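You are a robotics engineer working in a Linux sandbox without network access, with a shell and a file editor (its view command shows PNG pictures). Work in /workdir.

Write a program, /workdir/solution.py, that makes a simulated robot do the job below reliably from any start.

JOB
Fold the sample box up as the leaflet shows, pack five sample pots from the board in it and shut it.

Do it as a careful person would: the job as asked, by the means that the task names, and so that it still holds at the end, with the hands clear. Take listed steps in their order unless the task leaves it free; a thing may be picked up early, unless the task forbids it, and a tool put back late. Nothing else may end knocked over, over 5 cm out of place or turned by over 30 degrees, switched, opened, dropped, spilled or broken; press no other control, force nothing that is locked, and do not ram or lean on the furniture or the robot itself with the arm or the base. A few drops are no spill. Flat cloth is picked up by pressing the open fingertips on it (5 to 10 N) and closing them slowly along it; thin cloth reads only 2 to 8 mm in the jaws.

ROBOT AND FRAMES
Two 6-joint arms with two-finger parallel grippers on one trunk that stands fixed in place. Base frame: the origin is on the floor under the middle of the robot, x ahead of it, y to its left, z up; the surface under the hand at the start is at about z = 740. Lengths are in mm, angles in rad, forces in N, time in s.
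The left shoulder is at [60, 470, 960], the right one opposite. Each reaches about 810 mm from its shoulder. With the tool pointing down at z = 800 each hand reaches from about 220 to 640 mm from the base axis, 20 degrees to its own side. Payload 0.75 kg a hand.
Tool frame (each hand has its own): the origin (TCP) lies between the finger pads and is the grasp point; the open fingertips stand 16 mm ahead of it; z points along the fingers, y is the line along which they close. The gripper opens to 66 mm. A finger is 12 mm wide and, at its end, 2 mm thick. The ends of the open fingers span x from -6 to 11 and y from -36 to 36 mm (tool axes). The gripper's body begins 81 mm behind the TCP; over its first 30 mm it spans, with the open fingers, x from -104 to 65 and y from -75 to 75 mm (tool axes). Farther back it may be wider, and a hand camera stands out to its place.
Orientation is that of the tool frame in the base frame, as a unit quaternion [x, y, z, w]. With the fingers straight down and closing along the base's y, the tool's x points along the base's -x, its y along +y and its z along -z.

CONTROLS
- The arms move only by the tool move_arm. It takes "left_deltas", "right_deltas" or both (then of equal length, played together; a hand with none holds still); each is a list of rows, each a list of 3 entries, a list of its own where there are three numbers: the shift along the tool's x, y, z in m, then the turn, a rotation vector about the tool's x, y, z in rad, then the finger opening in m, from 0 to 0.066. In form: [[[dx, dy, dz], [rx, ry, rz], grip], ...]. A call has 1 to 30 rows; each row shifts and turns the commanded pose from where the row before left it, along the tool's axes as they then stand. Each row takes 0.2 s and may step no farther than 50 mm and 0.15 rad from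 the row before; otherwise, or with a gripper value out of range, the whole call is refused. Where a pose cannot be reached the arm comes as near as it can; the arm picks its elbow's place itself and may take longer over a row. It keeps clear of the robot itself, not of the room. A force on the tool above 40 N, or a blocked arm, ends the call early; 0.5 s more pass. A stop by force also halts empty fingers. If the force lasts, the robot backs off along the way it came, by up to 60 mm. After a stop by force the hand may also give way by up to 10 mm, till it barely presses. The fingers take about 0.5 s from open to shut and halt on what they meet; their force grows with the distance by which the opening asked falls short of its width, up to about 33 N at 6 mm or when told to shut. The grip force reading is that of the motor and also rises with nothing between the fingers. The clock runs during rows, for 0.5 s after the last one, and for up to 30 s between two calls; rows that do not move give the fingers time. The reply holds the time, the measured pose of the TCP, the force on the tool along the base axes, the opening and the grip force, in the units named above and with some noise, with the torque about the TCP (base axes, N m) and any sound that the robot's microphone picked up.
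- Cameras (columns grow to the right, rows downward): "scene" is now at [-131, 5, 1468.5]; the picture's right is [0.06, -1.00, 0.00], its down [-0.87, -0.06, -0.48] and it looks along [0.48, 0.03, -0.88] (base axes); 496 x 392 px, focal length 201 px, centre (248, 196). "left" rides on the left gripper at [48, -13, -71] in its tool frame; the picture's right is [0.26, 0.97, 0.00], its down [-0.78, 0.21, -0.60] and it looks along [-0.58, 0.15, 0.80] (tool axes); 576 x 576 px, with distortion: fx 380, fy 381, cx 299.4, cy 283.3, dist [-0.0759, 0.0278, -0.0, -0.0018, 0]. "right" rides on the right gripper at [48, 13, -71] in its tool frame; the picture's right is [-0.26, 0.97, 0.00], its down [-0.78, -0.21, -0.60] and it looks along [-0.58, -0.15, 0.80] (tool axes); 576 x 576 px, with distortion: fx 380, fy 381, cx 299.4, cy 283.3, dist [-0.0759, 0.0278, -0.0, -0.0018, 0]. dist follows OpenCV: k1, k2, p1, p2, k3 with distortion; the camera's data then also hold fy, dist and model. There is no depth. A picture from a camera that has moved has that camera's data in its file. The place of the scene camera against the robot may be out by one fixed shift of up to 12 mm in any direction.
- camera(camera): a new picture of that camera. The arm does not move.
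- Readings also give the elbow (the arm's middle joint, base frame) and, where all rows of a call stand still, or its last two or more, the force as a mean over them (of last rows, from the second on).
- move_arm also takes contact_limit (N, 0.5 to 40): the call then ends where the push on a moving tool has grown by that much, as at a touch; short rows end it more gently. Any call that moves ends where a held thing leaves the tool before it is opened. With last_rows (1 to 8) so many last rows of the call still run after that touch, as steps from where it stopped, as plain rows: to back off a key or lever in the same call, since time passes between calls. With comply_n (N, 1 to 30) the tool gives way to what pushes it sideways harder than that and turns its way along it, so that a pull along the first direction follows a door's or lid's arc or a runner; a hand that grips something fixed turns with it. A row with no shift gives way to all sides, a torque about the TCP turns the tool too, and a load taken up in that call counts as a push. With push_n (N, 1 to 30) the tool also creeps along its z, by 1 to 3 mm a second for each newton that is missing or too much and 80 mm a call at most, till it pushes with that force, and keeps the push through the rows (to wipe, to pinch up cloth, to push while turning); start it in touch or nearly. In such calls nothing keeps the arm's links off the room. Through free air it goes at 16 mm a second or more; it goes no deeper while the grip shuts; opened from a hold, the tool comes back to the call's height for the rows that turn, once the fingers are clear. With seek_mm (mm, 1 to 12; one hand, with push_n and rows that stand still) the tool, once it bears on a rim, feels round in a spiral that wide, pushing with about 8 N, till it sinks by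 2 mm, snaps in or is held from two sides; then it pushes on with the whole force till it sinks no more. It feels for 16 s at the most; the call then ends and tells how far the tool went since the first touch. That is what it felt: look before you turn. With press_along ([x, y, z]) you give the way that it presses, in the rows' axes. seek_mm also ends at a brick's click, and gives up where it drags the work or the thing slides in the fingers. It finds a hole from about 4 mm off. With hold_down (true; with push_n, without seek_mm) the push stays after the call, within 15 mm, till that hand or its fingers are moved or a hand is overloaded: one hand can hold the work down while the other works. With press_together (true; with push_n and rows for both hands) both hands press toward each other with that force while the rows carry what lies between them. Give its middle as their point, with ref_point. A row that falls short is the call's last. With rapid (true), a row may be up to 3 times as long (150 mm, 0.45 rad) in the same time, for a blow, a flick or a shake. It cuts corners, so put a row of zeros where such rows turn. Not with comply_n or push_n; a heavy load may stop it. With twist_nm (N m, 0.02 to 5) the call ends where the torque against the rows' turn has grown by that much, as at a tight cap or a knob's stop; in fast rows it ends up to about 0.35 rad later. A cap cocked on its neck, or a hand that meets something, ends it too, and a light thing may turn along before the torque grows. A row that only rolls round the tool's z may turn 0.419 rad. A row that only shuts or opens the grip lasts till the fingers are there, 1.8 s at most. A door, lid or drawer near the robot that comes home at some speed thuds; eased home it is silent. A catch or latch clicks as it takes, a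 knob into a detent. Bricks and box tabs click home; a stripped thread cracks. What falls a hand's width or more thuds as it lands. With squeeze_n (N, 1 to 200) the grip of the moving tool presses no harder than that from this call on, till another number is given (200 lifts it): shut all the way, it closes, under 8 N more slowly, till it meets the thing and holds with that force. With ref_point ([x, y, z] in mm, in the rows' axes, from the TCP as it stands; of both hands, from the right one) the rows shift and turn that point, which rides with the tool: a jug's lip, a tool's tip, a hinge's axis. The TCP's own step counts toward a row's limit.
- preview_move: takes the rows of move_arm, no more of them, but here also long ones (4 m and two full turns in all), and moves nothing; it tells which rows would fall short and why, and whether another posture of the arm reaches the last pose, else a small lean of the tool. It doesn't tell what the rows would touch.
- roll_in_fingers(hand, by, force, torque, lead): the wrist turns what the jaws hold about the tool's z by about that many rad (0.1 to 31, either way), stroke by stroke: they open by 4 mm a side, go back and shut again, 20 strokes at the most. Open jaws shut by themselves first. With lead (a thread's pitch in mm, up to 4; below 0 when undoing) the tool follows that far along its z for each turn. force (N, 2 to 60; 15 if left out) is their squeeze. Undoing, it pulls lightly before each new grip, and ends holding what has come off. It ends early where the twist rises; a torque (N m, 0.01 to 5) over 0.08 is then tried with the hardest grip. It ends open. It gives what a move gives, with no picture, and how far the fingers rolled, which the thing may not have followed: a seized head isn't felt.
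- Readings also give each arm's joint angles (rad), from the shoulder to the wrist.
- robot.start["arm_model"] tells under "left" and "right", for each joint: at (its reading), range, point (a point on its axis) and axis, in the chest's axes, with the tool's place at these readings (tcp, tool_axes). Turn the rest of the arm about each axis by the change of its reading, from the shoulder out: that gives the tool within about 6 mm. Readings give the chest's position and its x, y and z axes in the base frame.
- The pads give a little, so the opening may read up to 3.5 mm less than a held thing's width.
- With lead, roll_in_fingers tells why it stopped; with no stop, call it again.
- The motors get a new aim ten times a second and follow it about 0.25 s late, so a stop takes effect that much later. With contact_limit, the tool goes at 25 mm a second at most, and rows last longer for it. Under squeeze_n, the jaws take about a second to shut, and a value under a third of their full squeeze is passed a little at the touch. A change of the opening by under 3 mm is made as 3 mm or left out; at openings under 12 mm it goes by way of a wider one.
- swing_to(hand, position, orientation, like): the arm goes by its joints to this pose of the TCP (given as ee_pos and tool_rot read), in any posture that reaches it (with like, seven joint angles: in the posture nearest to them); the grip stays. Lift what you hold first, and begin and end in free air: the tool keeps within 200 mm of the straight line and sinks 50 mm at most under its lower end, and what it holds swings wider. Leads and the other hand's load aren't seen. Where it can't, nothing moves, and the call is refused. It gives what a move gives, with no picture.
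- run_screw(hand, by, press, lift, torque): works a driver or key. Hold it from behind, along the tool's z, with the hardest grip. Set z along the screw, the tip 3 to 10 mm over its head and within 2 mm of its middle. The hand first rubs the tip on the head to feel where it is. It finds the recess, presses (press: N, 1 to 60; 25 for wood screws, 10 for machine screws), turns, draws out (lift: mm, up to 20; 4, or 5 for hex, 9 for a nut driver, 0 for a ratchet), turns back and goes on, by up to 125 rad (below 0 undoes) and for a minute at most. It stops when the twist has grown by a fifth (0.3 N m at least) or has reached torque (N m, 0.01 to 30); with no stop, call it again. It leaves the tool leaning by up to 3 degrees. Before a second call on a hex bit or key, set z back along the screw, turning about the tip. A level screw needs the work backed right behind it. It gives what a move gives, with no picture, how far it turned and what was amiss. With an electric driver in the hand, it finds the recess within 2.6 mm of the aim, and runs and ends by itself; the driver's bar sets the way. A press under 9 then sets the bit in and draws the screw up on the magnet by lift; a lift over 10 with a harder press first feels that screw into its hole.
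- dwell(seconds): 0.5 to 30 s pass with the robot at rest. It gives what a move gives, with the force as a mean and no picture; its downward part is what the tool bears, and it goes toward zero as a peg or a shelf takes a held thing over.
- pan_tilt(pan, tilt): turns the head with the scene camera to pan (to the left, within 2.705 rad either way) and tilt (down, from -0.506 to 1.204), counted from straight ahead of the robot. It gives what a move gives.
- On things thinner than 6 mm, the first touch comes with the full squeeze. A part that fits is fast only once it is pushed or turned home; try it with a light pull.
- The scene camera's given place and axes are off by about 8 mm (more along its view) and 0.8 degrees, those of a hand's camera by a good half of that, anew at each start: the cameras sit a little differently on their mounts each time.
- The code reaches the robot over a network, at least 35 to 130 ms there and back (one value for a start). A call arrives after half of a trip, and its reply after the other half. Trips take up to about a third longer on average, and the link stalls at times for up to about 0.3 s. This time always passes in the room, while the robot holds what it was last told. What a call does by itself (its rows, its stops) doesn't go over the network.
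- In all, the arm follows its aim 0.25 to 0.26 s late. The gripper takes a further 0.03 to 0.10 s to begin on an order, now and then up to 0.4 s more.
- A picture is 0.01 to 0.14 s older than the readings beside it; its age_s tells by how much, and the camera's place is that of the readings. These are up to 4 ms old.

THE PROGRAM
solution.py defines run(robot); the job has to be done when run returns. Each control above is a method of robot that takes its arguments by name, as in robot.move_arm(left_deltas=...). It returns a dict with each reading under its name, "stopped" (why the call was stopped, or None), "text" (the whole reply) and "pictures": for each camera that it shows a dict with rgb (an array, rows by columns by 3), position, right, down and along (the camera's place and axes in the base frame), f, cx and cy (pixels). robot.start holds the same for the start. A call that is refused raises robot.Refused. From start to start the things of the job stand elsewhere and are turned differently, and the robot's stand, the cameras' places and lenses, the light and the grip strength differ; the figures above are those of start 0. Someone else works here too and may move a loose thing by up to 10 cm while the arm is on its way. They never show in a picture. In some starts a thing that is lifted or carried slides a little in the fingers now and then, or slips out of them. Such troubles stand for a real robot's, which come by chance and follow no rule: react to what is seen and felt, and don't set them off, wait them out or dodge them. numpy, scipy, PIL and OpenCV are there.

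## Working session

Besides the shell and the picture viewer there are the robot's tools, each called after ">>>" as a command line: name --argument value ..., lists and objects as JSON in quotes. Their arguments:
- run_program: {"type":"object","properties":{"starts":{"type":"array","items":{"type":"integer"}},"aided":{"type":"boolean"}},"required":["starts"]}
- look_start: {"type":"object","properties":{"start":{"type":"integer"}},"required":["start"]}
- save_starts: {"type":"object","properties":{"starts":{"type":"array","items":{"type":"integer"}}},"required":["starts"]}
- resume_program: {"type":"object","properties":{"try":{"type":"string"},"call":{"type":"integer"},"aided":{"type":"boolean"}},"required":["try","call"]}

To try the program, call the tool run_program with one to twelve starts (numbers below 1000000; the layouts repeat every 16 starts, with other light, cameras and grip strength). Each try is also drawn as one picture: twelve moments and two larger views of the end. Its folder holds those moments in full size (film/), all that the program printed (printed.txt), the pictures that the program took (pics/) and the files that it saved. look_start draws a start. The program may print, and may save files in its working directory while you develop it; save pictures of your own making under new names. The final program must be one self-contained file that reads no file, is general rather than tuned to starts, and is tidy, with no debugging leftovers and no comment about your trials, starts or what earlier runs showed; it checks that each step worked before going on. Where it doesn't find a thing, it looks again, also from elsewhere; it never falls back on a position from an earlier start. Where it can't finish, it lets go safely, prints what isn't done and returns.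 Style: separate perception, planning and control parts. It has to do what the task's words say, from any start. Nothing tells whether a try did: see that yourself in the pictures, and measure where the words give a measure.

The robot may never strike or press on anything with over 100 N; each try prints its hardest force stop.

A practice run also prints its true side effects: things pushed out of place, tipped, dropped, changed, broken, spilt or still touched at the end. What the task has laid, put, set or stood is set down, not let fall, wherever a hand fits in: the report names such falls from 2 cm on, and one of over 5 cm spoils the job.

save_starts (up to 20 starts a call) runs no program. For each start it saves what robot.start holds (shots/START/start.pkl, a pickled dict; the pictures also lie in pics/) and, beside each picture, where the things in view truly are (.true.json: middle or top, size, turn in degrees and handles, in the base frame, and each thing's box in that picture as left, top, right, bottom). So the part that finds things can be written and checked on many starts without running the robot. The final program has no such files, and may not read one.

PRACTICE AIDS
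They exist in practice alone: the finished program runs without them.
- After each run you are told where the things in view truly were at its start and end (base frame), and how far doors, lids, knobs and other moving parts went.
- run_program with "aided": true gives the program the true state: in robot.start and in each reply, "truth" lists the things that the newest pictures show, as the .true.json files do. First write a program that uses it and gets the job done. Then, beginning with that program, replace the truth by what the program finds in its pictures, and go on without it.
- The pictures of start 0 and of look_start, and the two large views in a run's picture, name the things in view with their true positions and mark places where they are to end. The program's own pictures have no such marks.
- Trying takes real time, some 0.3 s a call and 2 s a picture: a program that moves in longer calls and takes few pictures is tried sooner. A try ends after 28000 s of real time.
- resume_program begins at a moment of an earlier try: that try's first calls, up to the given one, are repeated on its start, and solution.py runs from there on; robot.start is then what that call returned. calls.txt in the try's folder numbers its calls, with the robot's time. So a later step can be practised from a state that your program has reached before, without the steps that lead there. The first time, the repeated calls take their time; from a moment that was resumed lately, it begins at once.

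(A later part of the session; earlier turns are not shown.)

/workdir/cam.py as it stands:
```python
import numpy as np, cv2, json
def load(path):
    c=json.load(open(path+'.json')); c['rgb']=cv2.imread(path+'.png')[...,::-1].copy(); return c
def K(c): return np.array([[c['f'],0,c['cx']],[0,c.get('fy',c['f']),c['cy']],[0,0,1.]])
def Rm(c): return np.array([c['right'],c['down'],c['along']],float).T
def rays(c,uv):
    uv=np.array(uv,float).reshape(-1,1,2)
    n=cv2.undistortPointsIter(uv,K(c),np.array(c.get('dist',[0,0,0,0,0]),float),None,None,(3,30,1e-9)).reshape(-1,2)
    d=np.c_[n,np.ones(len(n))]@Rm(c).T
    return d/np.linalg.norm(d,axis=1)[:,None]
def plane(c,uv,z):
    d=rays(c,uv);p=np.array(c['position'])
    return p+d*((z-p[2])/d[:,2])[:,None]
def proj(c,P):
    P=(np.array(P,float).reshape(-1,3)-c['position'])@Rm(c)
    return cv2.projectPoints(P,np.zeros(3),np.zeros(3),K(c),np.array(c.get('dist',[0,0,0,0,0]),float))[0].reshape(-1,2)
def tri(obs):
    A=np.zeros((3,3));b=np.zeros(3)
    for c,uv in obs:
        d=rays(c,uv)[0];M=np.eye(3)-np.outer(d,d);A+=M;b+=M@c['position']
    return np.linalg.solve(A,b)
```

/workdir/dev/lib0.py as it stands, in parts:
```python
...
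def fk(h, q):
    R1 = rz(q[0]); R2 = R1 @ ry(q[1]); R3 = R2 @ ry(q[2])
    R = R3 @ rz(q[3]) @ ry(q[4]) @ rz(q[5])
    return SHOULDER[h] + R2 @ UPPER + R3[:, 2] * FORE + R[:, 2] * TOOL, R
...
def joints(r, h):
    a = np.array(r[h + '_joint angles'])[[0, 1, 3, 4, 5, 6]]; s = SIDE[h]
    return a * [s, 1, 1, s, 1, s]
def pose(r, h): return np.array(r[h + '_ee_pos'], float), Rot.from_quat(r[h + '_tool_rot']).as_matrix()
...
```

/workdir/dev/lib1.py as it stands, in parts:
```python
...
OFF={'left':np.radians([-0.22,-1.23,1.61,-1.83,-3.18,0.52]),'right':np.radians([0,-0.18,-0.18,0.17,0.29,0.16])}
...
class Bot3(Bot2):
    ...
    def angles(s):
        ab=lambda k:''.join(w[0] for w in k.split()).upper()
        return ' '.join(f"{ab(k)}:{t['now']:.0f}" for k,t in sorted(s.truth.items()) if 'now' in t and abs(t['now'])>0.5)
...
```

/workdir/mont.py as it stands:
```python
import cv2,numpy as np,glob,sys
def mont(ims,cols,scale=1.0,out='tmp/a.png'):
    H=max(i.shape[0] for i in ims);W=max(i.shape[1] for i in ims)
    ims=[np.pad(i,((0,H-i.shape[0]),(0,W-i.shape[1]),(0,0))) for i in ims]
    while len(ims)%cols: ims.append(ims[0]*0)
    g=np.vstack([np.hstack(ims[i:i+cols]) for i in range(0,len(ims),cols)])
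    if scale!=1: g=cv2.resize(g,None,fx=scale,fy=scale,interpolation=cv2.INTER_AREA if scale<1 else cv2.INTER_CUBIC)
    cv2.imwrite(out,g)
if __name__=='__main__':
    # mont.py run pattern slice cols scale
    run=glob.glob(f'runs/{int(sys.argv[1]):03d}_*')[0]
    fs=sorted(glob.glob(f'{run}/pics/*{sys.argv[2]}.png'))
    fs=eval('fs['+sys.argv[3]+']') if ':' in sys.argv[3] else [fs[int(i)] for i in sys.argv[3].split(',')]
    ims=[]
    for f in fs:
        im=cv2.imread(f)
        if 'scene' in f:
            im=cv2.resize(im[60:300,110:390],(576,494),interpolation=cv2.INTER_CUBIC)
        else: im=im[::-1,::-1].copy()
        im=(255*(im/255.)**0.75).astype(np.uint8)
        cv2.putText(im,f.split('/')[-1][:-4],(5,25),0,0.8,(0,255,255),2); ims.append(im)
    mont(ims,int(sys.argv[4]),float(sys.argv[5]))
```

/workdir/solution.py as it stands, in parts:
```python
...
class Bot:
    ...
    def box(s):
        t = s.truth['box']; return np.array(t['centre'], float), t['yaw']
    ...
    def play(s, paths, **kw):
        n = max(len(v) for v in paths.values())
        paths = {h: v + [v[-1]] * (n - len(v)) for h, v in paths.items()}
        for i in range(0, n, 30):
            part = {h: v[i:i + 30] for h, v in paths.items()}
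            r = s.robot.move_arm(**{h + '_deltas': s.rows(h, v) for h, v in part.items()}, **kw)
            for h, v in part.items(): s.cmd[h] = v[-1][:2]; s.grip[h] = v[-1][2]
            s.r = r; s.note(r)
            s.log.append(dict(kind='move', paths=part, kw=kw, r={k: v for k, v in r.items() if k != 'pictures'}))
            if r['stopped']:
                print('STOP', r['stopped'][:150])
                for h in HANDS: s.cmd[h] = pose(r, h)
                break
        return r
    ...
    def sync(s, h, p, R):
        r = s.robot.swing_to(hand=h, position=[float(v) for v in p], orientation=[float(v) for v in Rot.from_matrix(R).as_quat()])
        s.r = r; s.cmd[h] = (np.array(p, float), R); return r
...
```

```bash
cd /workdir; cat ident4.py | head -40; ls runs/018*/pics
```

```text
import sys;sys.path.insert(0,'dev')
exec(open('ident3.py').read().split('for run in')[0])
import cam as C
L=pickle.load(open('runs/018_start11/log.pkl','rb'))
for h in HANDS:
    A=[]
    for e in L:
        if e.get('tag',[0])[0]!=h or e['r']['stopped']: continue
        r=e['r'];p,R=pose(r,h);qm=ik(h,p,R,joints(r,h));qc=ik(h,*e['paths'][h][-1][:2],qm)
        ax,at=axes(h,qm);F=np.array(r.get(h+'_mean force',r[h+'_ft_force']));T=np.array(r[h+'_torque'])
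        tau=np.cross(ax,(p-at)/1000)@F+ax@T;G=grav(qm)
        A.append((tau,(qm-qc)*1000-SAG*G*1000,e['tag'][2],jac(h,qm).T@F/1000))
        if len(A)%4==0: print(np.array(e['tag'][1]),F,T,p)
    A=np.array(A)
    for j in range(6):
      for k in (0,3):
        X=np.c_[A[:,k,j],A[:,2,j]];x=np.linalg.lstsq(X,A[:,1,j],rcond=1e-4)[0]
        print('  ',h,j,'kp %.0f'%(1000/x[0]),x,'rms',np.std(X@x-A[:,1,j]).round(2),'tau rms',np.sqrt((A[:,k,j]**2).mean()).round(2),end='')
      print()
from mont import mont
ims=[]
BOX=[((-30,30),(-75,75),(-135,-81)),((-104,0),(-30,30),(-150,-81)),((30,65),(-30,30),(-100,-60)),((-38,38),(-38,38),(-200,-135))]
for e in L:
    if e['kind']=='cam':
        c=e['pic'];im=(255*(c['rgb'][...,::-1]/255.)**.6).astype(np.uint8).copy();c['position']=np.array(c['position'])+pose(e['r'],'right')[1]@[0,-4.8,-2]
        p,R=fk('left',joints(e['r'],'left')+OFF['left'])
        for bx in BOX:
            V=np.array([[x,y,z] for x in bx[0] for y in bx[1] for z in bx[2]]);uv=C.proj(c,V@R.T+p).astype(int)
            for i in range(8):
                for k in (1,2,4):
                    if not i&k: cv2.line(im,tuple(uv[i]),tuple(uv[i|k]),(0,255,0),1)
        ims.append(im[::-1,::-1])
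mont(ims,2,1.3)
000_left.json
000_left.png
000_right.json
000_right.png
000_scene.json
000_scene.png
002_right.json
002_right.png
005_right.json
005_right.png
```

```bash
cd /workdir; cat > shape.py <<'E'
import sys;sys.path.insert(0,'dev')
exec(open('dev/lib0.py').read());exec(open('dev/lib1.py').read())
import cam as C
from mont import mont
L=pickle.load(open('runs/018_start11/log.pkl','rb'));ims=[]
for k,e in enumerate([e for e in L if e['kind']=='cam']):
    c=e['pic'];im=(255*(c['rgb'][...,::-1]/255.)**.55).astype(np.uint8).copy();c['position']=np.array(c['position'])+pose(e['r'],'right')[1]@[0,-4.8,-2]
    p,R=fk('left',joints(e['r'],'left')+OFF['left']);print(R.T@(c['position']-p),e['r']['left_finger_gap'])
    S=2.8;a,z=np.meshgrid(np.arange(-130,130,1/S),np.arange(-260,40,1/S))
    P=np.stack([a,0*a,z],-1) if k==0 else np.stack([0*a,a,z],-1)
    uv=C.proj(c,P.reshape(-1,3)@R.T+p).reshape(*a.shape,2).astype(np.float32)
    o=cv2.remap(im,uv[...,0],uv[...,1],cv2.INTER_CUBIC)
    for v in range(-120,130,20):
        for w in range(-240,40,20): cv2.circle(o,(int((v+130)*S),int((w+260)*S)),2 if v and w else 3,(0,255,0) if v and w else (0,0,255),-1)
    ims.append(o)
mont(ims,2)
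E
python3 shape.py
```

```text
[  -0.7 -386.1  -91. ] 40.0
[-385.5   -4.   -88.9] 40.0
```

View /workdir/tmp/a.png

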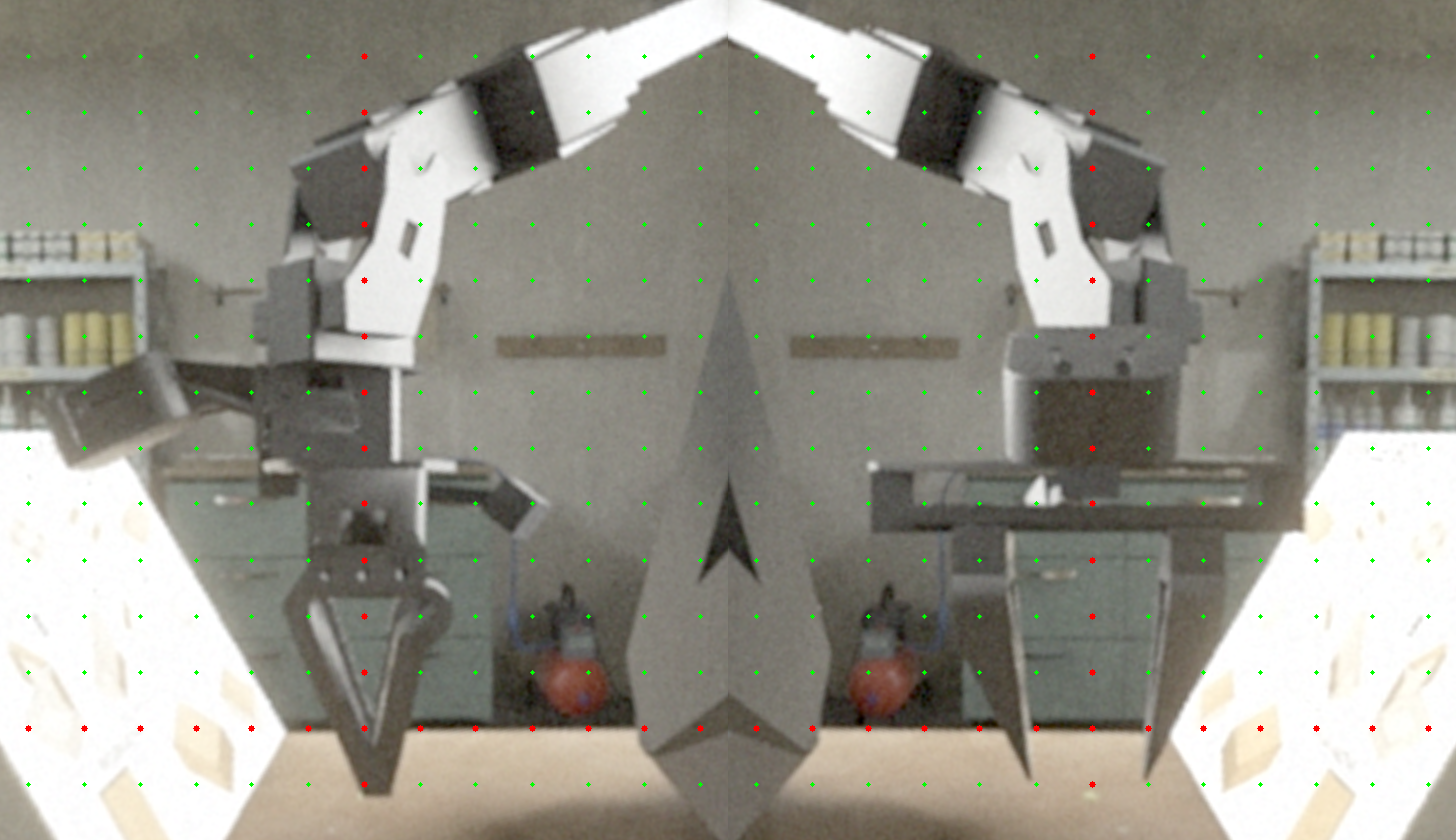

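```bash
cd /workdir; python3 lay.py | grep leaflet | cut -c1-260 | head -5; cat tmp/lf.py; python3 - <<'E'
import cv2,glob,numpy as np
from mont import mont
ims=[]
for s in (0,2,5,7,10,13):
    im=cv2.imread(f'shots/{s}/pics/000_scene.png')[20:260,20:340];ims.append(cv2.resize(im,None,fx=1.6,fy=1.6,interpolation=cv2.INTER_CUBIC))
mont(ims,3)
E
```

```text
import sys;sys.path.insert(0,'.');sys.path.insert(0,'dev')
from lay import *
import cam as C,pickle
from mont import mont
ims=[]
for s in range(16):
    S=pickle.load(open(f'shots/{s}/start.pkl','rb'));c=S['pictures']['scene']
    X,Y=np.meshgrid(np.arange(950,100,-3.),np.arange(800,-400,-3.),indexing='ij')
    uv=C.proj(c,np.c_[X.ravel(),Y.ravel(),np.full(X.size,740.)]).reshape(*X.shape,2).astype(np.float32)
    im=cv2.remap(c['rgb'][...,::-1].copy(),uv[...,0],uv[...,1],cv2.INTER_CUBIC)
    for x in range(200,950,100): cv2.line(im,(0,(950-x)//3),(6,(950-x)//3),(0,255,255));cv2.putText(im,str(x//100),(8,(950-x)//3+4),0,.35,(0,255,255))
    for x in range(200,950,100):
        for y in range(-300,800,100): cv2.circle(im,((800-y)//3,(950-x)//3),1,(0,0,255) if y else (255,0,0),-1)
    cv2.putText(im,str(s),(360,20),0,.7,(0,255,255),2);ims.append(im)
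mont(ims,4)
```

View /workdir/tmp/a.png

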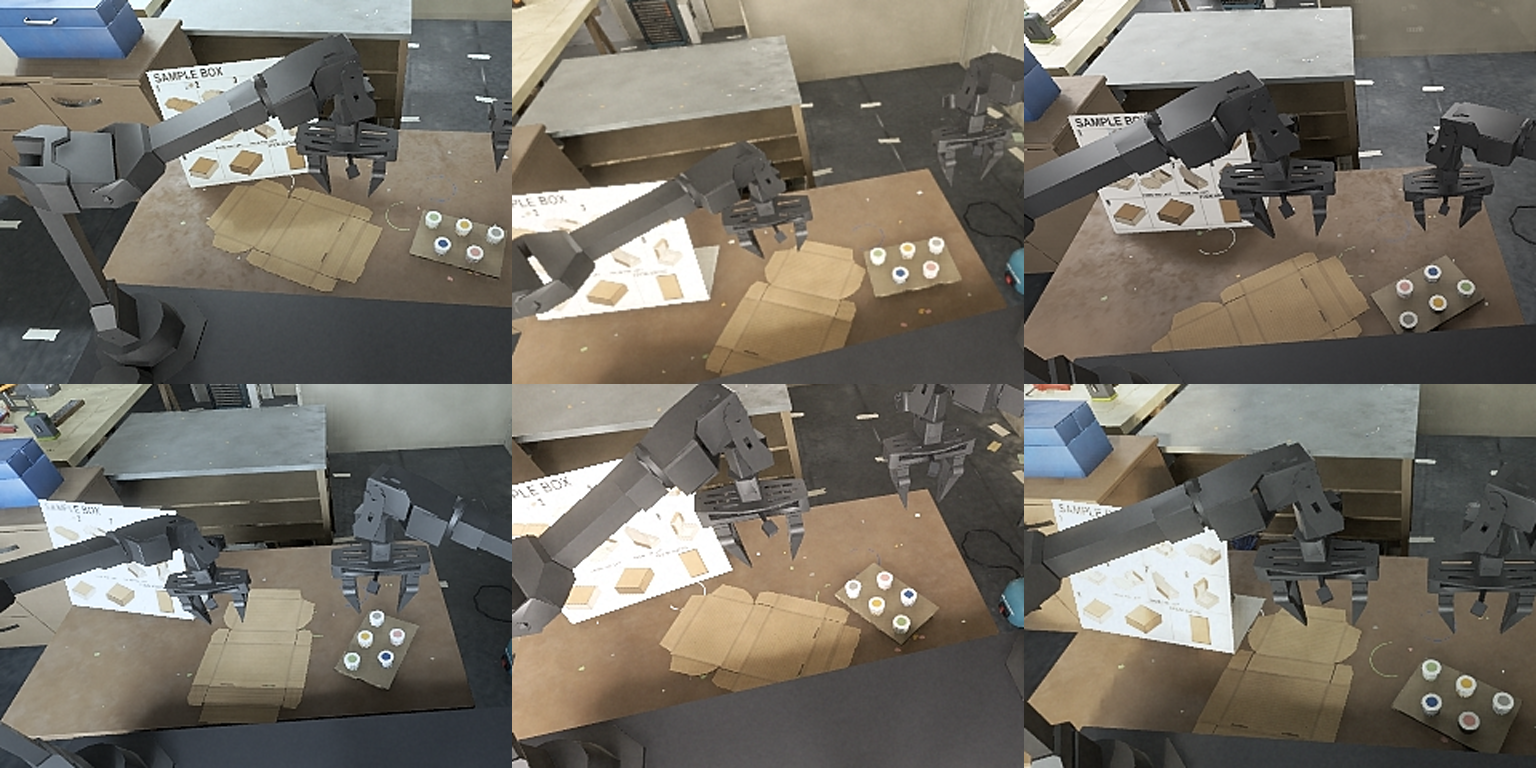

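```bash
mkdir -p /workdir/src; cd /workdir/src; cat > a_base.py <<'E'
"""Fold a roll-end sample box, pack five pots in it and shut it.

Parts: geometry, models (arms, hands, box), perception, planning, control, and the job itself.
Lengths are in mm. Joint angles are in rad, all other angles in degrees. The box frame has its origin on the table
under the middle of the base panel, Y toward the lid and X to the right as seen from the front wall.
"""
import heapq
import itertools
from dataclasses import dataclass, field, replace

import cv2
import numpy as np
from scipy.spatial.transform import Rotation


class Trouble(Exception):
    """A step cannot go on as it was planned."""


# ======================================================================================================================
# Geometry
# ======================================================================================================================

X, Y, Z = np.eye(3)


def sind(angle):
    return np.sin(np.radians(angle))


def cosd(angle):
    return np.cos(np.radians(angle))


def unit(v):
    v = np.asarray(v, float)
    return v / np.maximum(np.linalg.norm(v, axis=-1, keepdims=True), 1e-12)


def spin(axis, angle):
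    """Rotation matrices about coordinate axis 0, 1 or 2 for any array of angles in rad."""
    angle = np.asarray(angle, float)
    i, j = (axis + 1) % 3, (axis + 2) % 3
    rot = np.zeros(angle.shape + (3, 3))
    rot[..., axis, axis] = 1
    rot[..., i, i] = rot[..., j, j] = np.cos(angle)
    rot[..., j, i] = np.sin(angle)
    rot[..., i, j] = -rot[..., j, i]
    return rot


def turn(axis, degrees):
    return spin(axis, np.radians(degrees))


def from_rotvec(v):
    return cv2.Rodrigues(np.asarray(v, float))[0]


def to_rotvec(rot):
    return Rotation.from_matrix(rot).as_rotvec()


def rotate(rot, v):
    return (rot @ np.asarray(v, float)[..., None])[..., 0]


def wrap(degrees):
    return (degrees + 180.0) % 360.0 - 180.0


def vectors(x, y, z):
    return np.stack(np.broadcast_arrays(x, y, z), axis=-1).astype(float)


def ramp(start, end, step):
    """Even values after start, up to and with end, at most step apart."""
    start, end = np.asarray(start, float), np.asarray(end, float)
    count = max(1, int(np.ceil(np.linalg.norm(end - start) / step)))
    return np.linspace(start, end, count + 1)[1:]


def polyline(points, step):
    points = np.asarray(points, float)
    return np.concatenate([points[:1]] + [ramp(a, b, step) for a, b in zip(points, points[1:])])


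@dataclass
class Frame:
    origin: np.ndarray
    rot: np.ndarray

    @staticmethod
    def flat(x, y, yaw, z=0.0):
        return Frame(np.array([x, y, z], float), turn(2, yaw))

    def __matmul__(self, inner):
        return Frame(self.out(inner.origin), self.rot @ inner.rot)

    def out(self, points):
        return np.asarray(points, float) @ self.rot.T + self.origin

    def into(self, points):
        return (np.asarray(points, float) - self.origin) @ self.rot


@dataclass
class Solid:
    """A block whose upright edges may be rounded off, up to a cylinder."""
    frame: Frame
    half: tuple
    rounding: float = 0.0

    def distance(self, points):
        beyond = np.abs(self.frame.into(points)) - self.half
        flat = beyond[..., :2] + self.rounding
        side = np.hypot(*np.moveaxis(np.maximum(flat, 0), -1, 0)) + np.minimum(flat.max(-1), 0) - self.rounding
        top = beyond[..., 2]
        return np.hypot(np.maximum(side, 0), np.maximum(top, 0)) + np.minimum(np.maximum(side, top), 0)


# ======================================================================================================================
# Models: arms and hands
# ======================================================================================================================

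HANDS = ('left', 'right')
OTHER = {'left': 'right', 'right': 'left'}
TABLE_Z = 740.0
SHOULDER = {'left': np.array([60.0, 470.0, 960.0]), 'right': np.array([60.0, -470.0, 960.0])}
UPPER_ARM, FOREARM, WRIST_TO_TCP = np.array([59.5, 0.0, 300.0]), 300.0, 199.8
JOINT_RANGE = np.array([[-3.054, 3.054], [-1.815, 1.2217], [0.3, 3.107], [-3.054, 3.054], [0.25, 2.199], [-3.054, 3.054]])
JOINT_STIFFNESS = np.array([75.0, 262.0, 330.0, 70.0, 145.0, 18.0])
FULL_GAP, TIP_AHEAD = 66.0, 16.0
PLINTH = Solid(Frame.flat(-67, 0, 0, 805), (250, 700, 33))


class Arm:
    """Where the links of one arm are, for an array of joint angles."""

    def __init__(self, hand, q):
        q = np.asarray(q, float)
        waist = spin(2, q[..., 0])
        upper = waist @ spin(1, q[..., 1])
        fore = upper @ spin(1, q[..., 2])
        rolled = fore @ spin(2, q[..., 3])
        self.rot = rolled @ spin(1, q[..., 4]) @ spin(2, q[..., 5])
        self.shoulder = np.broadcast_to(SHOULDER[hand], q.shape[:-1] + (3,))
        self.elbow = self.shoulder + upper @ UPPER_ARM
        self.wrist = self.elbow + fore[..., 2] * FOREARM
        self.tcp = self.wrist + self.rot[..., 2] * WRIST_TO_TCP
        self.axes = np.stack([waist[..., 2], waist[..., 1], waist[..., 1], fore[..., 2], rolled[..., 1],
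                              self.rot[..., 2]], axis=-2)
        self.pivots = np.stack([self.shoulder] * 2 + [self.elbow] + [self.wrist] * 3, axis=-2)

    def torques(self, point, force):
        """Joint torques in N m that go with a force at a point of the hand."""
        levers = np.cross(self.axes, point[..., None, :] - self.pivots)
        return (levers * np.asarray(force, float)[..., None, :]).sum(-1) / 1000

    def weight_torques(self):
        fore = self.wrist - self.elbow
        masses = [(0.8, self.shoulder + 0.75 * (self.elbow - self.shoulder), 1), (0.35, self.elbow + 0.35 * fore, 2),
                  (0.42, self.elbow + 0.83 * fore, 3), (0.12, self.wrist + 46 * self.rot[..., 2], 4),
                  (0.75, self.wrist + self.rot @ np.array([-10.0, 0.0, 110.0]), 5)]
        return sum(self.torques(place, -9.81 * mass * Z) * (np.arange(6) <= last) for mass, place, last in masses)

    def balls(self, gap):
        """Centres of the balls that cover fingers, hand and forearm, in the order of BALL_RADII."""
        local = HAND_BALLS[:, :3] + np.multiply.outer(np.asarray(gap, float) / 2, BALL_SIDES)[..., None] * Y
        hand = local @ np.swapaxes(self.rot, -1, -2) + self.tcp[..., None, :]
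        fore = self.wrist[..., None, :] + FOREARM_BALLS[:, None] * (self.elbow - self.wrist)[..., None, :]
        return np.concatenate([hand, fore], axis=-2)


def solve_arm(hand, tcp, rot):
    """Joint angles for tool poses, elbow up and wrist bent down; NaN beyond the arm's length."""
    x, y, z = np.moveaxis(tcp - rot[..., 2] * WRIST_TO_TCP - SHOULDER[hand], -1, 0)
    upper, offset = np.linalg.norm(UPPER_ARM), np.arctan2(UPPER_ARM[0], UPPER_ARM[2])
    cosine = (x * x + y * y + z * z - upper ** 2 - FOREARM ** 2) / (2 * upper * FOREARM)
    bend = np.arccos(np.where(np.abs(cosine) <= 1, cosine, np.nan))
    waist = np.arctan2(y, x)
    shoulder = np.arctan2(np.hypot(x, y), z) - np.arctan2(FOREARM * np.sin(bend), upper + FOREARM * cosine) - offset
    wrist = np.swapaxes(spin(2, waist) @ spin(1, shoulder + bend + offset), -1, -2) @ rot
    return np.stack([waist, shoulder, bend + offset, np.arctan2(wrist[..., 1, 2], wrist[..., 0, 2]),
                     np.arccos(np.clip(wrist[..., 2, 2], -1, 1)), np.arctan2(wrist[..., 2, 1], -wrist[..., 2, 0])], -1)


def cover_hand():
    """Balls (x, y, z, radius) in the tool frame, for shut fingers, and the finger that each one rides on."""
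    finger = [(x, y, z, r) for xs, y, z, r in [((1, 7), 1.7, 13, 2.6), ((-1, 9), 4, 4, 4), ((-3, 10), 6, -6, 6),
                                               ((-5, 12), 9, -18, 8), ((-10, 3, 16), 13, -33, 10),
                                               ((-16, 2, 19), 16, -48, 12), ((-10, 10), 17, -64, 12)] for x in xs]
    body = [(x, y, -85, 13) for x in (-9, 9) for y in (-64, -43, -21, 0, 21, 43, 64)]
    body += [(x, y, z, 20) for x in (-19, -2) for y in (-13, 13) for z in (-110, -135)]
    body += [(x, y, z, 17) for x, z in ((-97, -113), (-76, -121), (-50, -118)) for y in (-9, 9)]
    body += [(x, y, -84, 14) for x in (32, 52) for y in (-13, 13)]
    body += [(-3, 0, z, 40) for z in (-165, -195)]
    balls = [(x, side * y, z, r) for side in (-1, 1) for x, y, z, r in finger] + body
    return np.array(balls, float), np.repeat([-1.0, 1.0, 0.0], [len(finger), len(finger), len(body)])


HAND_BALLS, BALL_SIDES = cover_hand()
FOREARM_BALLS = np.linspace(0.15, 0.9, 6)
BALL_RADII = np.r_[HAND_BALLS[:, 3], np.full(len(FOREARM_BALLS), 36.0)]
ON_FINGER = np.r_[BALL_SIDES != 0, np.zeros(len(FOREARM_BALLS), bool)]


def hand_rot(heading=0.0, tilt=0.0, lean=0.0, flip=1):
    """Fingers down, closing along the heading; the wrist tilts toward the heading and leans to the left of it.

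    The finger at flip * y of the tool is the one that lies ahead."""
    upright = np.array([[0.0, flip, 0.0], [flip, 0.0, 0.0], [0.0, 0.0, -1.0]])
    return turn(2, heading) @ turn(1, tilt) @ turn(0, -np.asarray(lean, float)) @ upright


def fingertip(rot, side=0, gap=0.0):
    """In the tool frame, the lowest point of one finger's end (side +-1) or the point between the two (side 0)."""
    return vectors(4 - 5 * np.clip(10 * rot[..., 2, 0], -1, 1), np.multiply(side, gap) / 2, TIP_AHEAD)


@dataclass
class Stroke:
    """Poses of a hand in a row, with the finger gap, the opening to ask for, and the force to exert at the tip."""
    tcp: np.ndarray
    rot: np.ndarray
    tip: np.ndarray
    gap: np.ndarray
    grip: np.ndarray
    force: np.ndarray

    @staticmethod
    def of_tip(points, rot, gap=0.0, side=0, grip=None, force=(0, 0, 0)):
        points, rot = np.atleast_2d(np.asarray(points, float)), np.asarray(rot, float).reshape(-1, 3, 3)
        count = max(len(points), len(rot), np.size(gap), np.size(grip), len(np.atleast_2d(force)))
        rot, gap = np.broadcast_to(rot, (count, 3, 3)), np.broadcast_to(np.asarray(gap, float), count)
        points = np.broadcast_to(points, (count, 3))
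        grip = np.clip(np.broadcast_to(gap if grip is None else grip, count), 0, FULL_GAP)
        return Stroke(points - rotate(rot, fingertip(rot, side, gap)), rot, points, gap, grip,
                      np.broadcast_to(np.asarray(force, float), (count, 3)))

    def __len__(self):
        return len(self.tcp)

    def __add__(self, other):
        return Stroke(*(np.concatenate(pair) for pair in zip(vars(self).values(), vars(other).values())))

    def __getitem__(self, rows):
        rows = [rows] if np.isscalar(rows) else rows
        return Stroke(*(part[rows] for part in vars(self).values()))

    def placed(self, frame):
        return Stroke(frame.out(self.tcp), frame.rot @ self.rot, frame.out(self.tip), self.gap, self.grip,
                      self.force @ frame.rot.T)

    def shifted(self, by):
        return replace(self, tcp=self.tcp + by, tip=self.tip + by)

    def onward(self, by, step):
        """A straight move on from the last pose."""
        shifts = ramp(np.zeros(3), by, step)
        return self[[-1] * len(shifts)].shifted(shifts)

    def pushing(self, force):
        return replace(self, force=np.broadcast_to(np.asarray(force, float), self.force.shape))

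    def opened(self, gap):
        return replace(self, gap=np.full(len(self), float(gap)), grip=np.full(len(self), float(gap)))


# ======================================================================================================================
# Models: the box and the things around it
# ======================================================================================================================

CARD = 3.0
SET_SHARE = 0.58
POT_RADIUS, POT_HEIGHT, POT_COUNT = 21.0, 25.0, 5
BOARD_HALF = (80.0, 120.0, 4.5)


@dataclass
class Panel:
    """A panel of the flat blank: its outline, the middle of its crease, and the heading from it to its parent."""
    parent: str
    crease: tuple
    heading: float
    outline: list

    def __post_init__(self):
        self.outline = np.array(self.outline, float)
        self.frame = Frame.flat(*self.crease, self.heading)
        self.length = -self.frame.into(vectors(*self.outline.T, 0))[:, 0].min()

    def mirrored(self):
        return Panel(self.parent.replace('right', 'left'), (-self.crease[0], self.crease[1]), 180 - self.heading,
                     self.outline[::-1] * (-1, 1))

    def folded(self, angle):
        """The move that takes the flat panel to this angle against its parent."""
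        hinge = self.frame.origin + Z * CARD / 2
        rot = self.frame.rot @ turn(1, angle) @ self.frame.rot.T
        return Frame(hinge - rot @ hinge, rot)


def cut_blank():
    def both(half):
        return half + [(-x, y) for x, y in half[::-1]]

    panels = {
        'base': Panel('', (0, 0), 0, both([(101.5, -74), (101.5, 74)])),
        'right side': Panel('base', (101.5, 0), 180, [(101.5, -70.7), (150.8, -70.7), (150.8, 70.8), (101.5, 70.8)]),
        'right front ear': Panel('right side', (126, -70.7), 90,
                                 [(104.2, -70.7), (104.2, -129.8), (139, -129.8), (148.7, -110), (148.7, -70.7)]),
        'right back ear': Panel('right side', (126, 70.8), -90,
                                [(103.5, 70.8), (148.5, 70.8), (148.5, 108.5), (138.5, 128.6), (103.5, 128.6)]),
        'front wall': Panel('base', (0, -74), 90, both([(102.4, -123.4), (102.4, -74)])),
        'wall top': Panel('front wall', (0, -123.4), 90, both([(98.3, -130.1), (98.5, -123.4)])),
        'inner wall': Panel('wall top', (0, -130.1), 90, both([(96.7, -175.6), (98.3, -130.1)])),
        'back wall': Panel('base', (0, 74), -90, both([(101.3, 74), (101.3, 123.2)])),
        'lid': Panel('back wall', (0, 123.2), -90, both([(96.8, 123.2), (96.8, 261.2)])),
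        'right lid wing': Panel('lid', (96.8, 207), 180, [(96.8, 129), (106.5, 133), (115.8, 140.7), (125.7, 153.5),
                                                          (136.4, 174.6), (136.4, 239), (96.8, 253.8)]),
        'lid flap': Panel('lid', (0, 261.5), -90, both([(90.8, 261.5), (79.3, 300)])),
    }
    panels.update({name.replace('right', 'left'): p.mirrored() for name, p in panels.items() if 'right' in name})
    return panels


PANELS = cut_blank()


@dataclass
class Box:
    x: float
    y: float
    yaw: float
    angles: dict = field(default_factory=lambda: dict.fromkeys(list(PANELS)[1:], 0.0))

    @property
    def frame(self):
        return Frame.flat(self.x, self.y, self.yaw, TABLE_Z)

    @property
    def place(self):
        return np.array([self.x, self.y, self.yaw])

    def at(self, place):
        return Box(*map(float, place), dict(self.angles))

    def bent(self, angles):
        return Box(self.x, self.y, self.yaw, {**self.angles, **angles})

    def panel_frames(self):
        """For each panel, the frame that takes its points in the flat blank to where they now are."""
        frames = {'base': self.frame}
        for name, angle in self.angles.items():
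            frames[name] = frames[PANELS[name].parent] @ PANELS[name].folded(angle)
        return frames

    def solids(self):
        result = {}
        for name, frame in self.panel_frames().items():
            low, high = PANELS[name].outline.min(0), PANELS[name].outline.max(0)
            result[name] = Solid(frame @ Frame.flat(*(low + high) / 2, 0, CARD / 2), (*(high - low) / 2, CARD / 2))
        return result

    def rim(self, step):
        """Points along the outlines of all panels."""
        return np.concatenate([frame.out(polyline(vectors(*np.r_[PANELS[name].outline, PANELS[name].outline[:1]].T,
                                                          CARD / 2), step)[1:])
                               for name, frame in self.panel_frames().items()])


def pot_solid(foot):
    return Solid(Frame.flat(foot[0], foot[1], 0, foot[2] + POT_HEIGHT / 2), (POT_RADIUS, POT_RADIUS, POT_HEIGHT / 2),
                 POT_RADIUS)
E
cd /workdir; python3 - <<'E'
import pickle,numpy as np,json,glob
S=pickle.load(open('shots/2/start.pkl','rb'))
print([k for k in S]); print(S['text'][:100])
for f in glob.glob('shots/*/pics/*scene.true.json')[:16]:
    for t in json.load(open(f))['things']:
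        if 'leaf' in t['name']: print(f,t)
E
```

```text
['stopped', 'text', 'time', 'left_ee_pos', 'left_tool_rot', 'left_ft_force', 'left_torque', 'left_finger_gap', 'left_grip_force', 'left_joint angles', 'left_elbow', 'right_ee_pos', 'right_tool_rot', 'right_ft_force', 'right_torque', 'right_finger_gap', 'right_grip_force', 'right_joint angles', 'right_elbow', 'chest position', 'chest axes', 'head pan, tilt', 'pictures', 'arm_model']
time: 0.0
left_ee_pos: [345.6, 66.9, 986.1]
left_tool_rot: [0.002, 1.0, 0.007, -0.005]
left_ft_force
```

```bash
cd /workdir/src; cat > d_control.py <<'E'


# ======================================================================================================================
# Control
# ======================================================================================================================

SAG = np.array([0.0, 2.1, 2.0, 6.0, 3.0, 0.0]) / 1000
FRICTION = np.array([0.3, 5.6, 4.5, 2.3, 3.3, 2.5]) / 1000
FRICTION_PER_LOAD = np.array([0.0, 1.0, 1.0, 5.0, 3.0, 0.0]) / 1000
ROW_SHIFT, ROW_TURN, ROW_JOINT, ROWS_PER_CALL = 42.0, 0.14, 0.17, 30


@dataclass
class Servo:
    """What is known of one arm: the joint angles ordered and aimed at, and the way that each joint last went."""
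    ordered: np.ndarray
    aim: np.ndarray
    grip: float
    drift: np.ndarray = field(default_factory=lambda: np.zeros(6))
    in_step: bool = False


class Rig:
    """Moves the soft arms to true poses, allowing for their calibration, sag, friction and load."""

    def __init__(self, robot):
        self.robot, self.reading = robot, robot.start
        self.calibration = {hand: Calibration() for hand in HANDS}
        self.servo = {hand: Servo(self.read_joints(hand), self.read_joints(hand), self.gap(hand)) for hand in HANDS}

    def read_joints(self, hand):
        return solve_arm(hand, *read_pose(self.reading, hand))

    def joints(self, hand):
        return self.read_joints(hand) + self.calibration[hand].joints

    def gap(self, hand):
        return float(np.clip(self.reading[hand + '_finger_gap'], 0, FULL_GAP))

    def force(self, hand):
        return np.array(self.reading[hand + '_ft_force'], float)

    def torque(self, hand):
        return np.array(self.reading[hand + '_torque'], float)

    def pose(self, hand, side=0):
        """Where the hand truly is, as a stroke of one pose."""
        arm, gap = Arm(hand, self.joints(hand)), self.gap(hand)
        tip = arm.tcp + self.calibration[hand].shift + arm.rot @ fingertip(arm.rot, side, gap)
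        return Stroke.of_tip(tip, arm.rot, gap, side, self.servo[hand].grip)

    def follow(self, hand, stroke, **options):
        """Plays a stroke; tells whether it ran to its end."""
        calibration = self.calibration[hand]
        joints = solve_arm(hand, stroke.tcp - calibration.shift, stroke.rot)
        if np.isnan(joints).any():
            raise Trouble(f'a pose is beyond the reach of the {hand} arm')
        load = Arm(hand, joints).torques(stroke.tip - calibration.shift, stroke.force)
        return self.follow_joints(hand, joints, stroke.grip, load, **options)

    def follow_joints(self, hand, joints, grips, load=0.0, **options):
        servo, aims = self.servo[hand], joints - self.calibration[hand].joints
        weights = Arm(hand, joints).weight_torques()
        orders = aims + load / JOINT_STIFFNESS - SAG * weights
        rows = []
        for aim, order, weight, grip in zip(aims, orders, weights, np.broadcast_to(grips, len(aims))):
            servo.drift = np.clip(servo.drift + (aim - servo.aim) / 0.004, -1, 1)
            order = np.clip(order + servo.drift * (FRICTION + FRICTION_PER_LOAD * np.abs(weight)),
                            JOINT_RANGE[:, 0] + 0.002, JOINT_RANGE[:, 1] - 0.002)
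            rows += self.rows_between(hand, servo.ordered, order, grip)
            servo.aim, servo.ordered, servo.grip = aim, order, float(grip)
        for first in range(0, len(rows), ROWS_PER_CALL):
            if not self.call('move_arm', **{hand + '_deltas': rows[first:first + ROWS_PER_CALL]}, **options):
                return False
        if 'push_n' in options:
            self.lose_step(hand)
        return True

    @staticmethod
    def rows_between(hand, start, end, grip):
        for count in itertools.count(max(1, int(np.ceil(np.abs(end - start).max() / ROW_JOINT)))):
            arm = Arm(hand, np.linspace(start, end, count + 1))
            back = np.swapaxes(arm.rot[:-1], 1, 2)
            shifts, turns = rotate(back, np.diff(arm.tcp, axis=0)), to_rotvec(back @ arm.rot[1:])
            if np.linalg.norm(shifts, axis=1).max() <= ROW_SHIFT and np.linalg.norm(turns, axis=1).max() <= ROW_TURN:
                return [[list(shift / 1000), list(by), float(grip) / 1000] for shift, by in zip(shifts, turns)]

    def call(self, control, **arguments):
        try:
            self.reading = getattr(self.robot, control)(**arguments)
        except self.robot.Refused as refusal:
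            for hand in HANDS:
                self.lose_step(hand)
            raise Trouble(f'{control} was refused: {refusal}') from None
        if self.reading['stopped']:
            for hand in HANDS:
                self.lose_step(hand)
        return not self.reading['stopped']

    def lose_step(self, hand):
        """The robot's own aim for this hand is no longer known exactly."""
        servo = self.servo[hand]
        servo.ordered = servo.aim = self.read_joints(hand)
        servo.in_step = False

    def regain_step(self, hand):
        """In free air, sets the robot's aim to the one on record, which rows can only change by steps."""
        servo = self.servo[hand]
        if not servo.in_step:
            arm = Arm(hand, servo.ordered)
            servo.in_step = self.call('swing_to', hand=hand, position=arm.tcp.tolist(),
                                      orientation=Rotation.from_matrix(arm.rot).as_quat().tolist())

    def move(self, hand, stroke, **options):
        if not self.follow(hand, stroke, **options):
            raise Trouble(f'the {hand} hand was stopped: {self.reading["stopped"]}')

    def wait(self, seconds):
        self.call('dwell', seconds=seconds)

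    def press(self, hand, pose, newtons, side=0):
        """Lowers a fingertip from just above onto the level surface that the pose names, and presses on it."""
        calibration = self.calibration[hand]
        for height in np.arange(0.0 if calibration.touched else 6.0, -12.0, -2.0):
            self.move(hand, pose.shifted(Z * (height + 2)) + pose.shifted(Z * height).pushing(-9 * Z))
            found = self.pose(hand, side).tip[0, 2] - pose.tip[0, 2]
            if self.force(hand)[2] > 6 and found > height - 2:
                calibration.shift, calibration.touched = calibration.shift - Z * found, True
                return self.move(hand, pose.pushing(-newtons * Z))
        raise Trouble(f'the {hand} hand found nothing to press on')

    def picture(self, camera):
        reply = self.robot.camera(camera=camera)
        return View(camera, reply['pictures'][camera], self.reading)
E
cat > b_vision.py <<'E'


# ======================================================================================================================
# Perception
# ======================================================================================================================

def read_pose(reading, hand):
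    return np.array(reading[hand + '_ee_pos'], float), Rotation.from_quat(reading[hand + '_tool_rot']).as_matrix()


@dataclass
class Calibration:
    """How one arm and its camera differ from what the readings say."""
    joints: np.ndarray = field(default_factory=lambda: np.zeros(6))
    shift: np.ndarray = field(default_factory=lambda: np.zeros(3))
    mount: np.ndarray = field(default_factory=lambda: np.zeros(6))
    touched: bool = False


class View:
    def __init__(self, camera, picture, reading):
        self.camera, self.picture, self.reading = camera, picture, reading
E
cat > /workdir/dev/collect.py <<'E'
import pickle
def run(robot):
    rig=Rig(robot);log=[]
    def shot(c):
        r=robot.camera(camera=c);log.append(dict(camera=c,picture=r['pictures'][c],reading={k:v for k,v in rig.reading.items() if k!='pictures'},truth=r.get('truth'),keys=list(r)))
    T={t['name']:t for t in robot.start['truth']}['sample box'];c=np.array(T['centre']);box=Box(c[0],c[1],T['yaw'])
    def go(h,q):
        rig.follow_joints(h,q[None],66)
    def park(h,deg):
        s=1 if h=='left' else -1;w=np.radians(deg*s)
        return solve_arm(h,SHOULDER[h]+[200*np.cos(w),200*np.sin(w),80],hand_rot(deg*s+90,0,0,1))
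    def view(h,target,head,pitch,roll,height):
        rot=turn(2,head)@turn(1,180-pitch)@turn(2,roll);along=rot@[-.58,.15 if h=='left' else -.15,.8]
        cam=np.array([*target,740])+along*height/along[2]
        q=solve_arm(h,cam-rot@[48,-13 if h=='left' else 13,-71],rot)
        ok=(q>JOINT_RANGE[:,0]+.02).all() and (q<JOINT_RANGE[:,1]-.02).all()
        print(h,np.round(np.degrees(q)),ok)
        if ok: go(h,q);shot(h)
    try:
        go('left',park('left',40));go('right',park('right',0));shot('scene')
        mid=box.frame.out([0,40,0])[:2]
        az=np.degrees(np.arctan2(mid[1]-470,mid[0]-60))
        for head,pitch,roll,hh in ((az,-15,0,300),(az,0,90,230),(az,0,-90,230),(az,25,170,260)): view('left',mid,head,pitch,roll,hh)
        go('left',park('left',0))
        az=np.degrees(np.arctan2(mid[1]+470,mid[0]-60))
        for head,pitch,roll,hh in ((az,0,0,300),(az,15,45,200),(az,15,-45,200)): view('right',mid,head,pitch,roll,hh)
        P=np.mean([t['centre'] for t in robot.start['truth'] if t['name']=='sample pot'],0)[:2]
        az=np.degrees(np.arctan2(P[1]+470,P[0]-60))
        view('right',P,az,-15,0,260)
    finally: pickle.dump(log,open('log.pkl','wb'))
E
cd /workdir; cat src/a_base.py src/b_vision.py src/d_control.py dev/collect.py > solution.py; python3 - <<'E'
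exec(open('/workdir/solution.py').read())
print(hand_rot(90,0,0,1))
for h,deg in (('left',40),('left',0),('right',0)):
    s=1 if h=='left' else -1;w=np.radians(deg*s)
    q=solve_arm(h,SHOULDER[h]+[200*np.cos(w),200*np.sin(w),80],hand_rot(deg*s+90,0,0,1));print(q,Arm(h,q).tcp,Arm(h,q).elbow,Arm(h,q).weight_torques())
E
```

```text
[[-1.000000e+00  6.123234e-17  0.000000e+00]
 [ 6.123234e-17  1.000000e+00  0.000000e+00]
 [ 0.000000e+00  0.000000e+00 -1.000000e+00]]
[ 6.98131701e-01 -5.28385346e-01  2.13012983e+00  0.00000000e+00
  1.53984817e+00  2.27096114e-16] [ 213.20888862  598.55752194 1040.        ] [ -16.49439682  405.81357984 1249.08296512] [0.00000000e+00 1.82425910e+00 4.01854232e+00 1.79575554e-16
 7.35750000e-02 1.50906152e-18]
[ 0.00000000e+00 -5.28385346e-01  2.13012983e+00  0.00000000e+00
  1.53984817e+00  6.12323400e-17] [ 260.  470. 1040.] [ -39.8563432   470.         1249.08296512] [0.         1.8242591  4.01854232 0.         0.073575   0.        ]
[ 0.00000000e+00 -5.28385346e-01  2.13012983e+00  0.00000000e+00
  1.53984817e+00  6.12323400e-17] [ 260. -470. 1040.] [ -39.8563432  -470.         1249.08296512] [0.         1.8242591  4.01854232 0.         0.073575   0.        ]
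```

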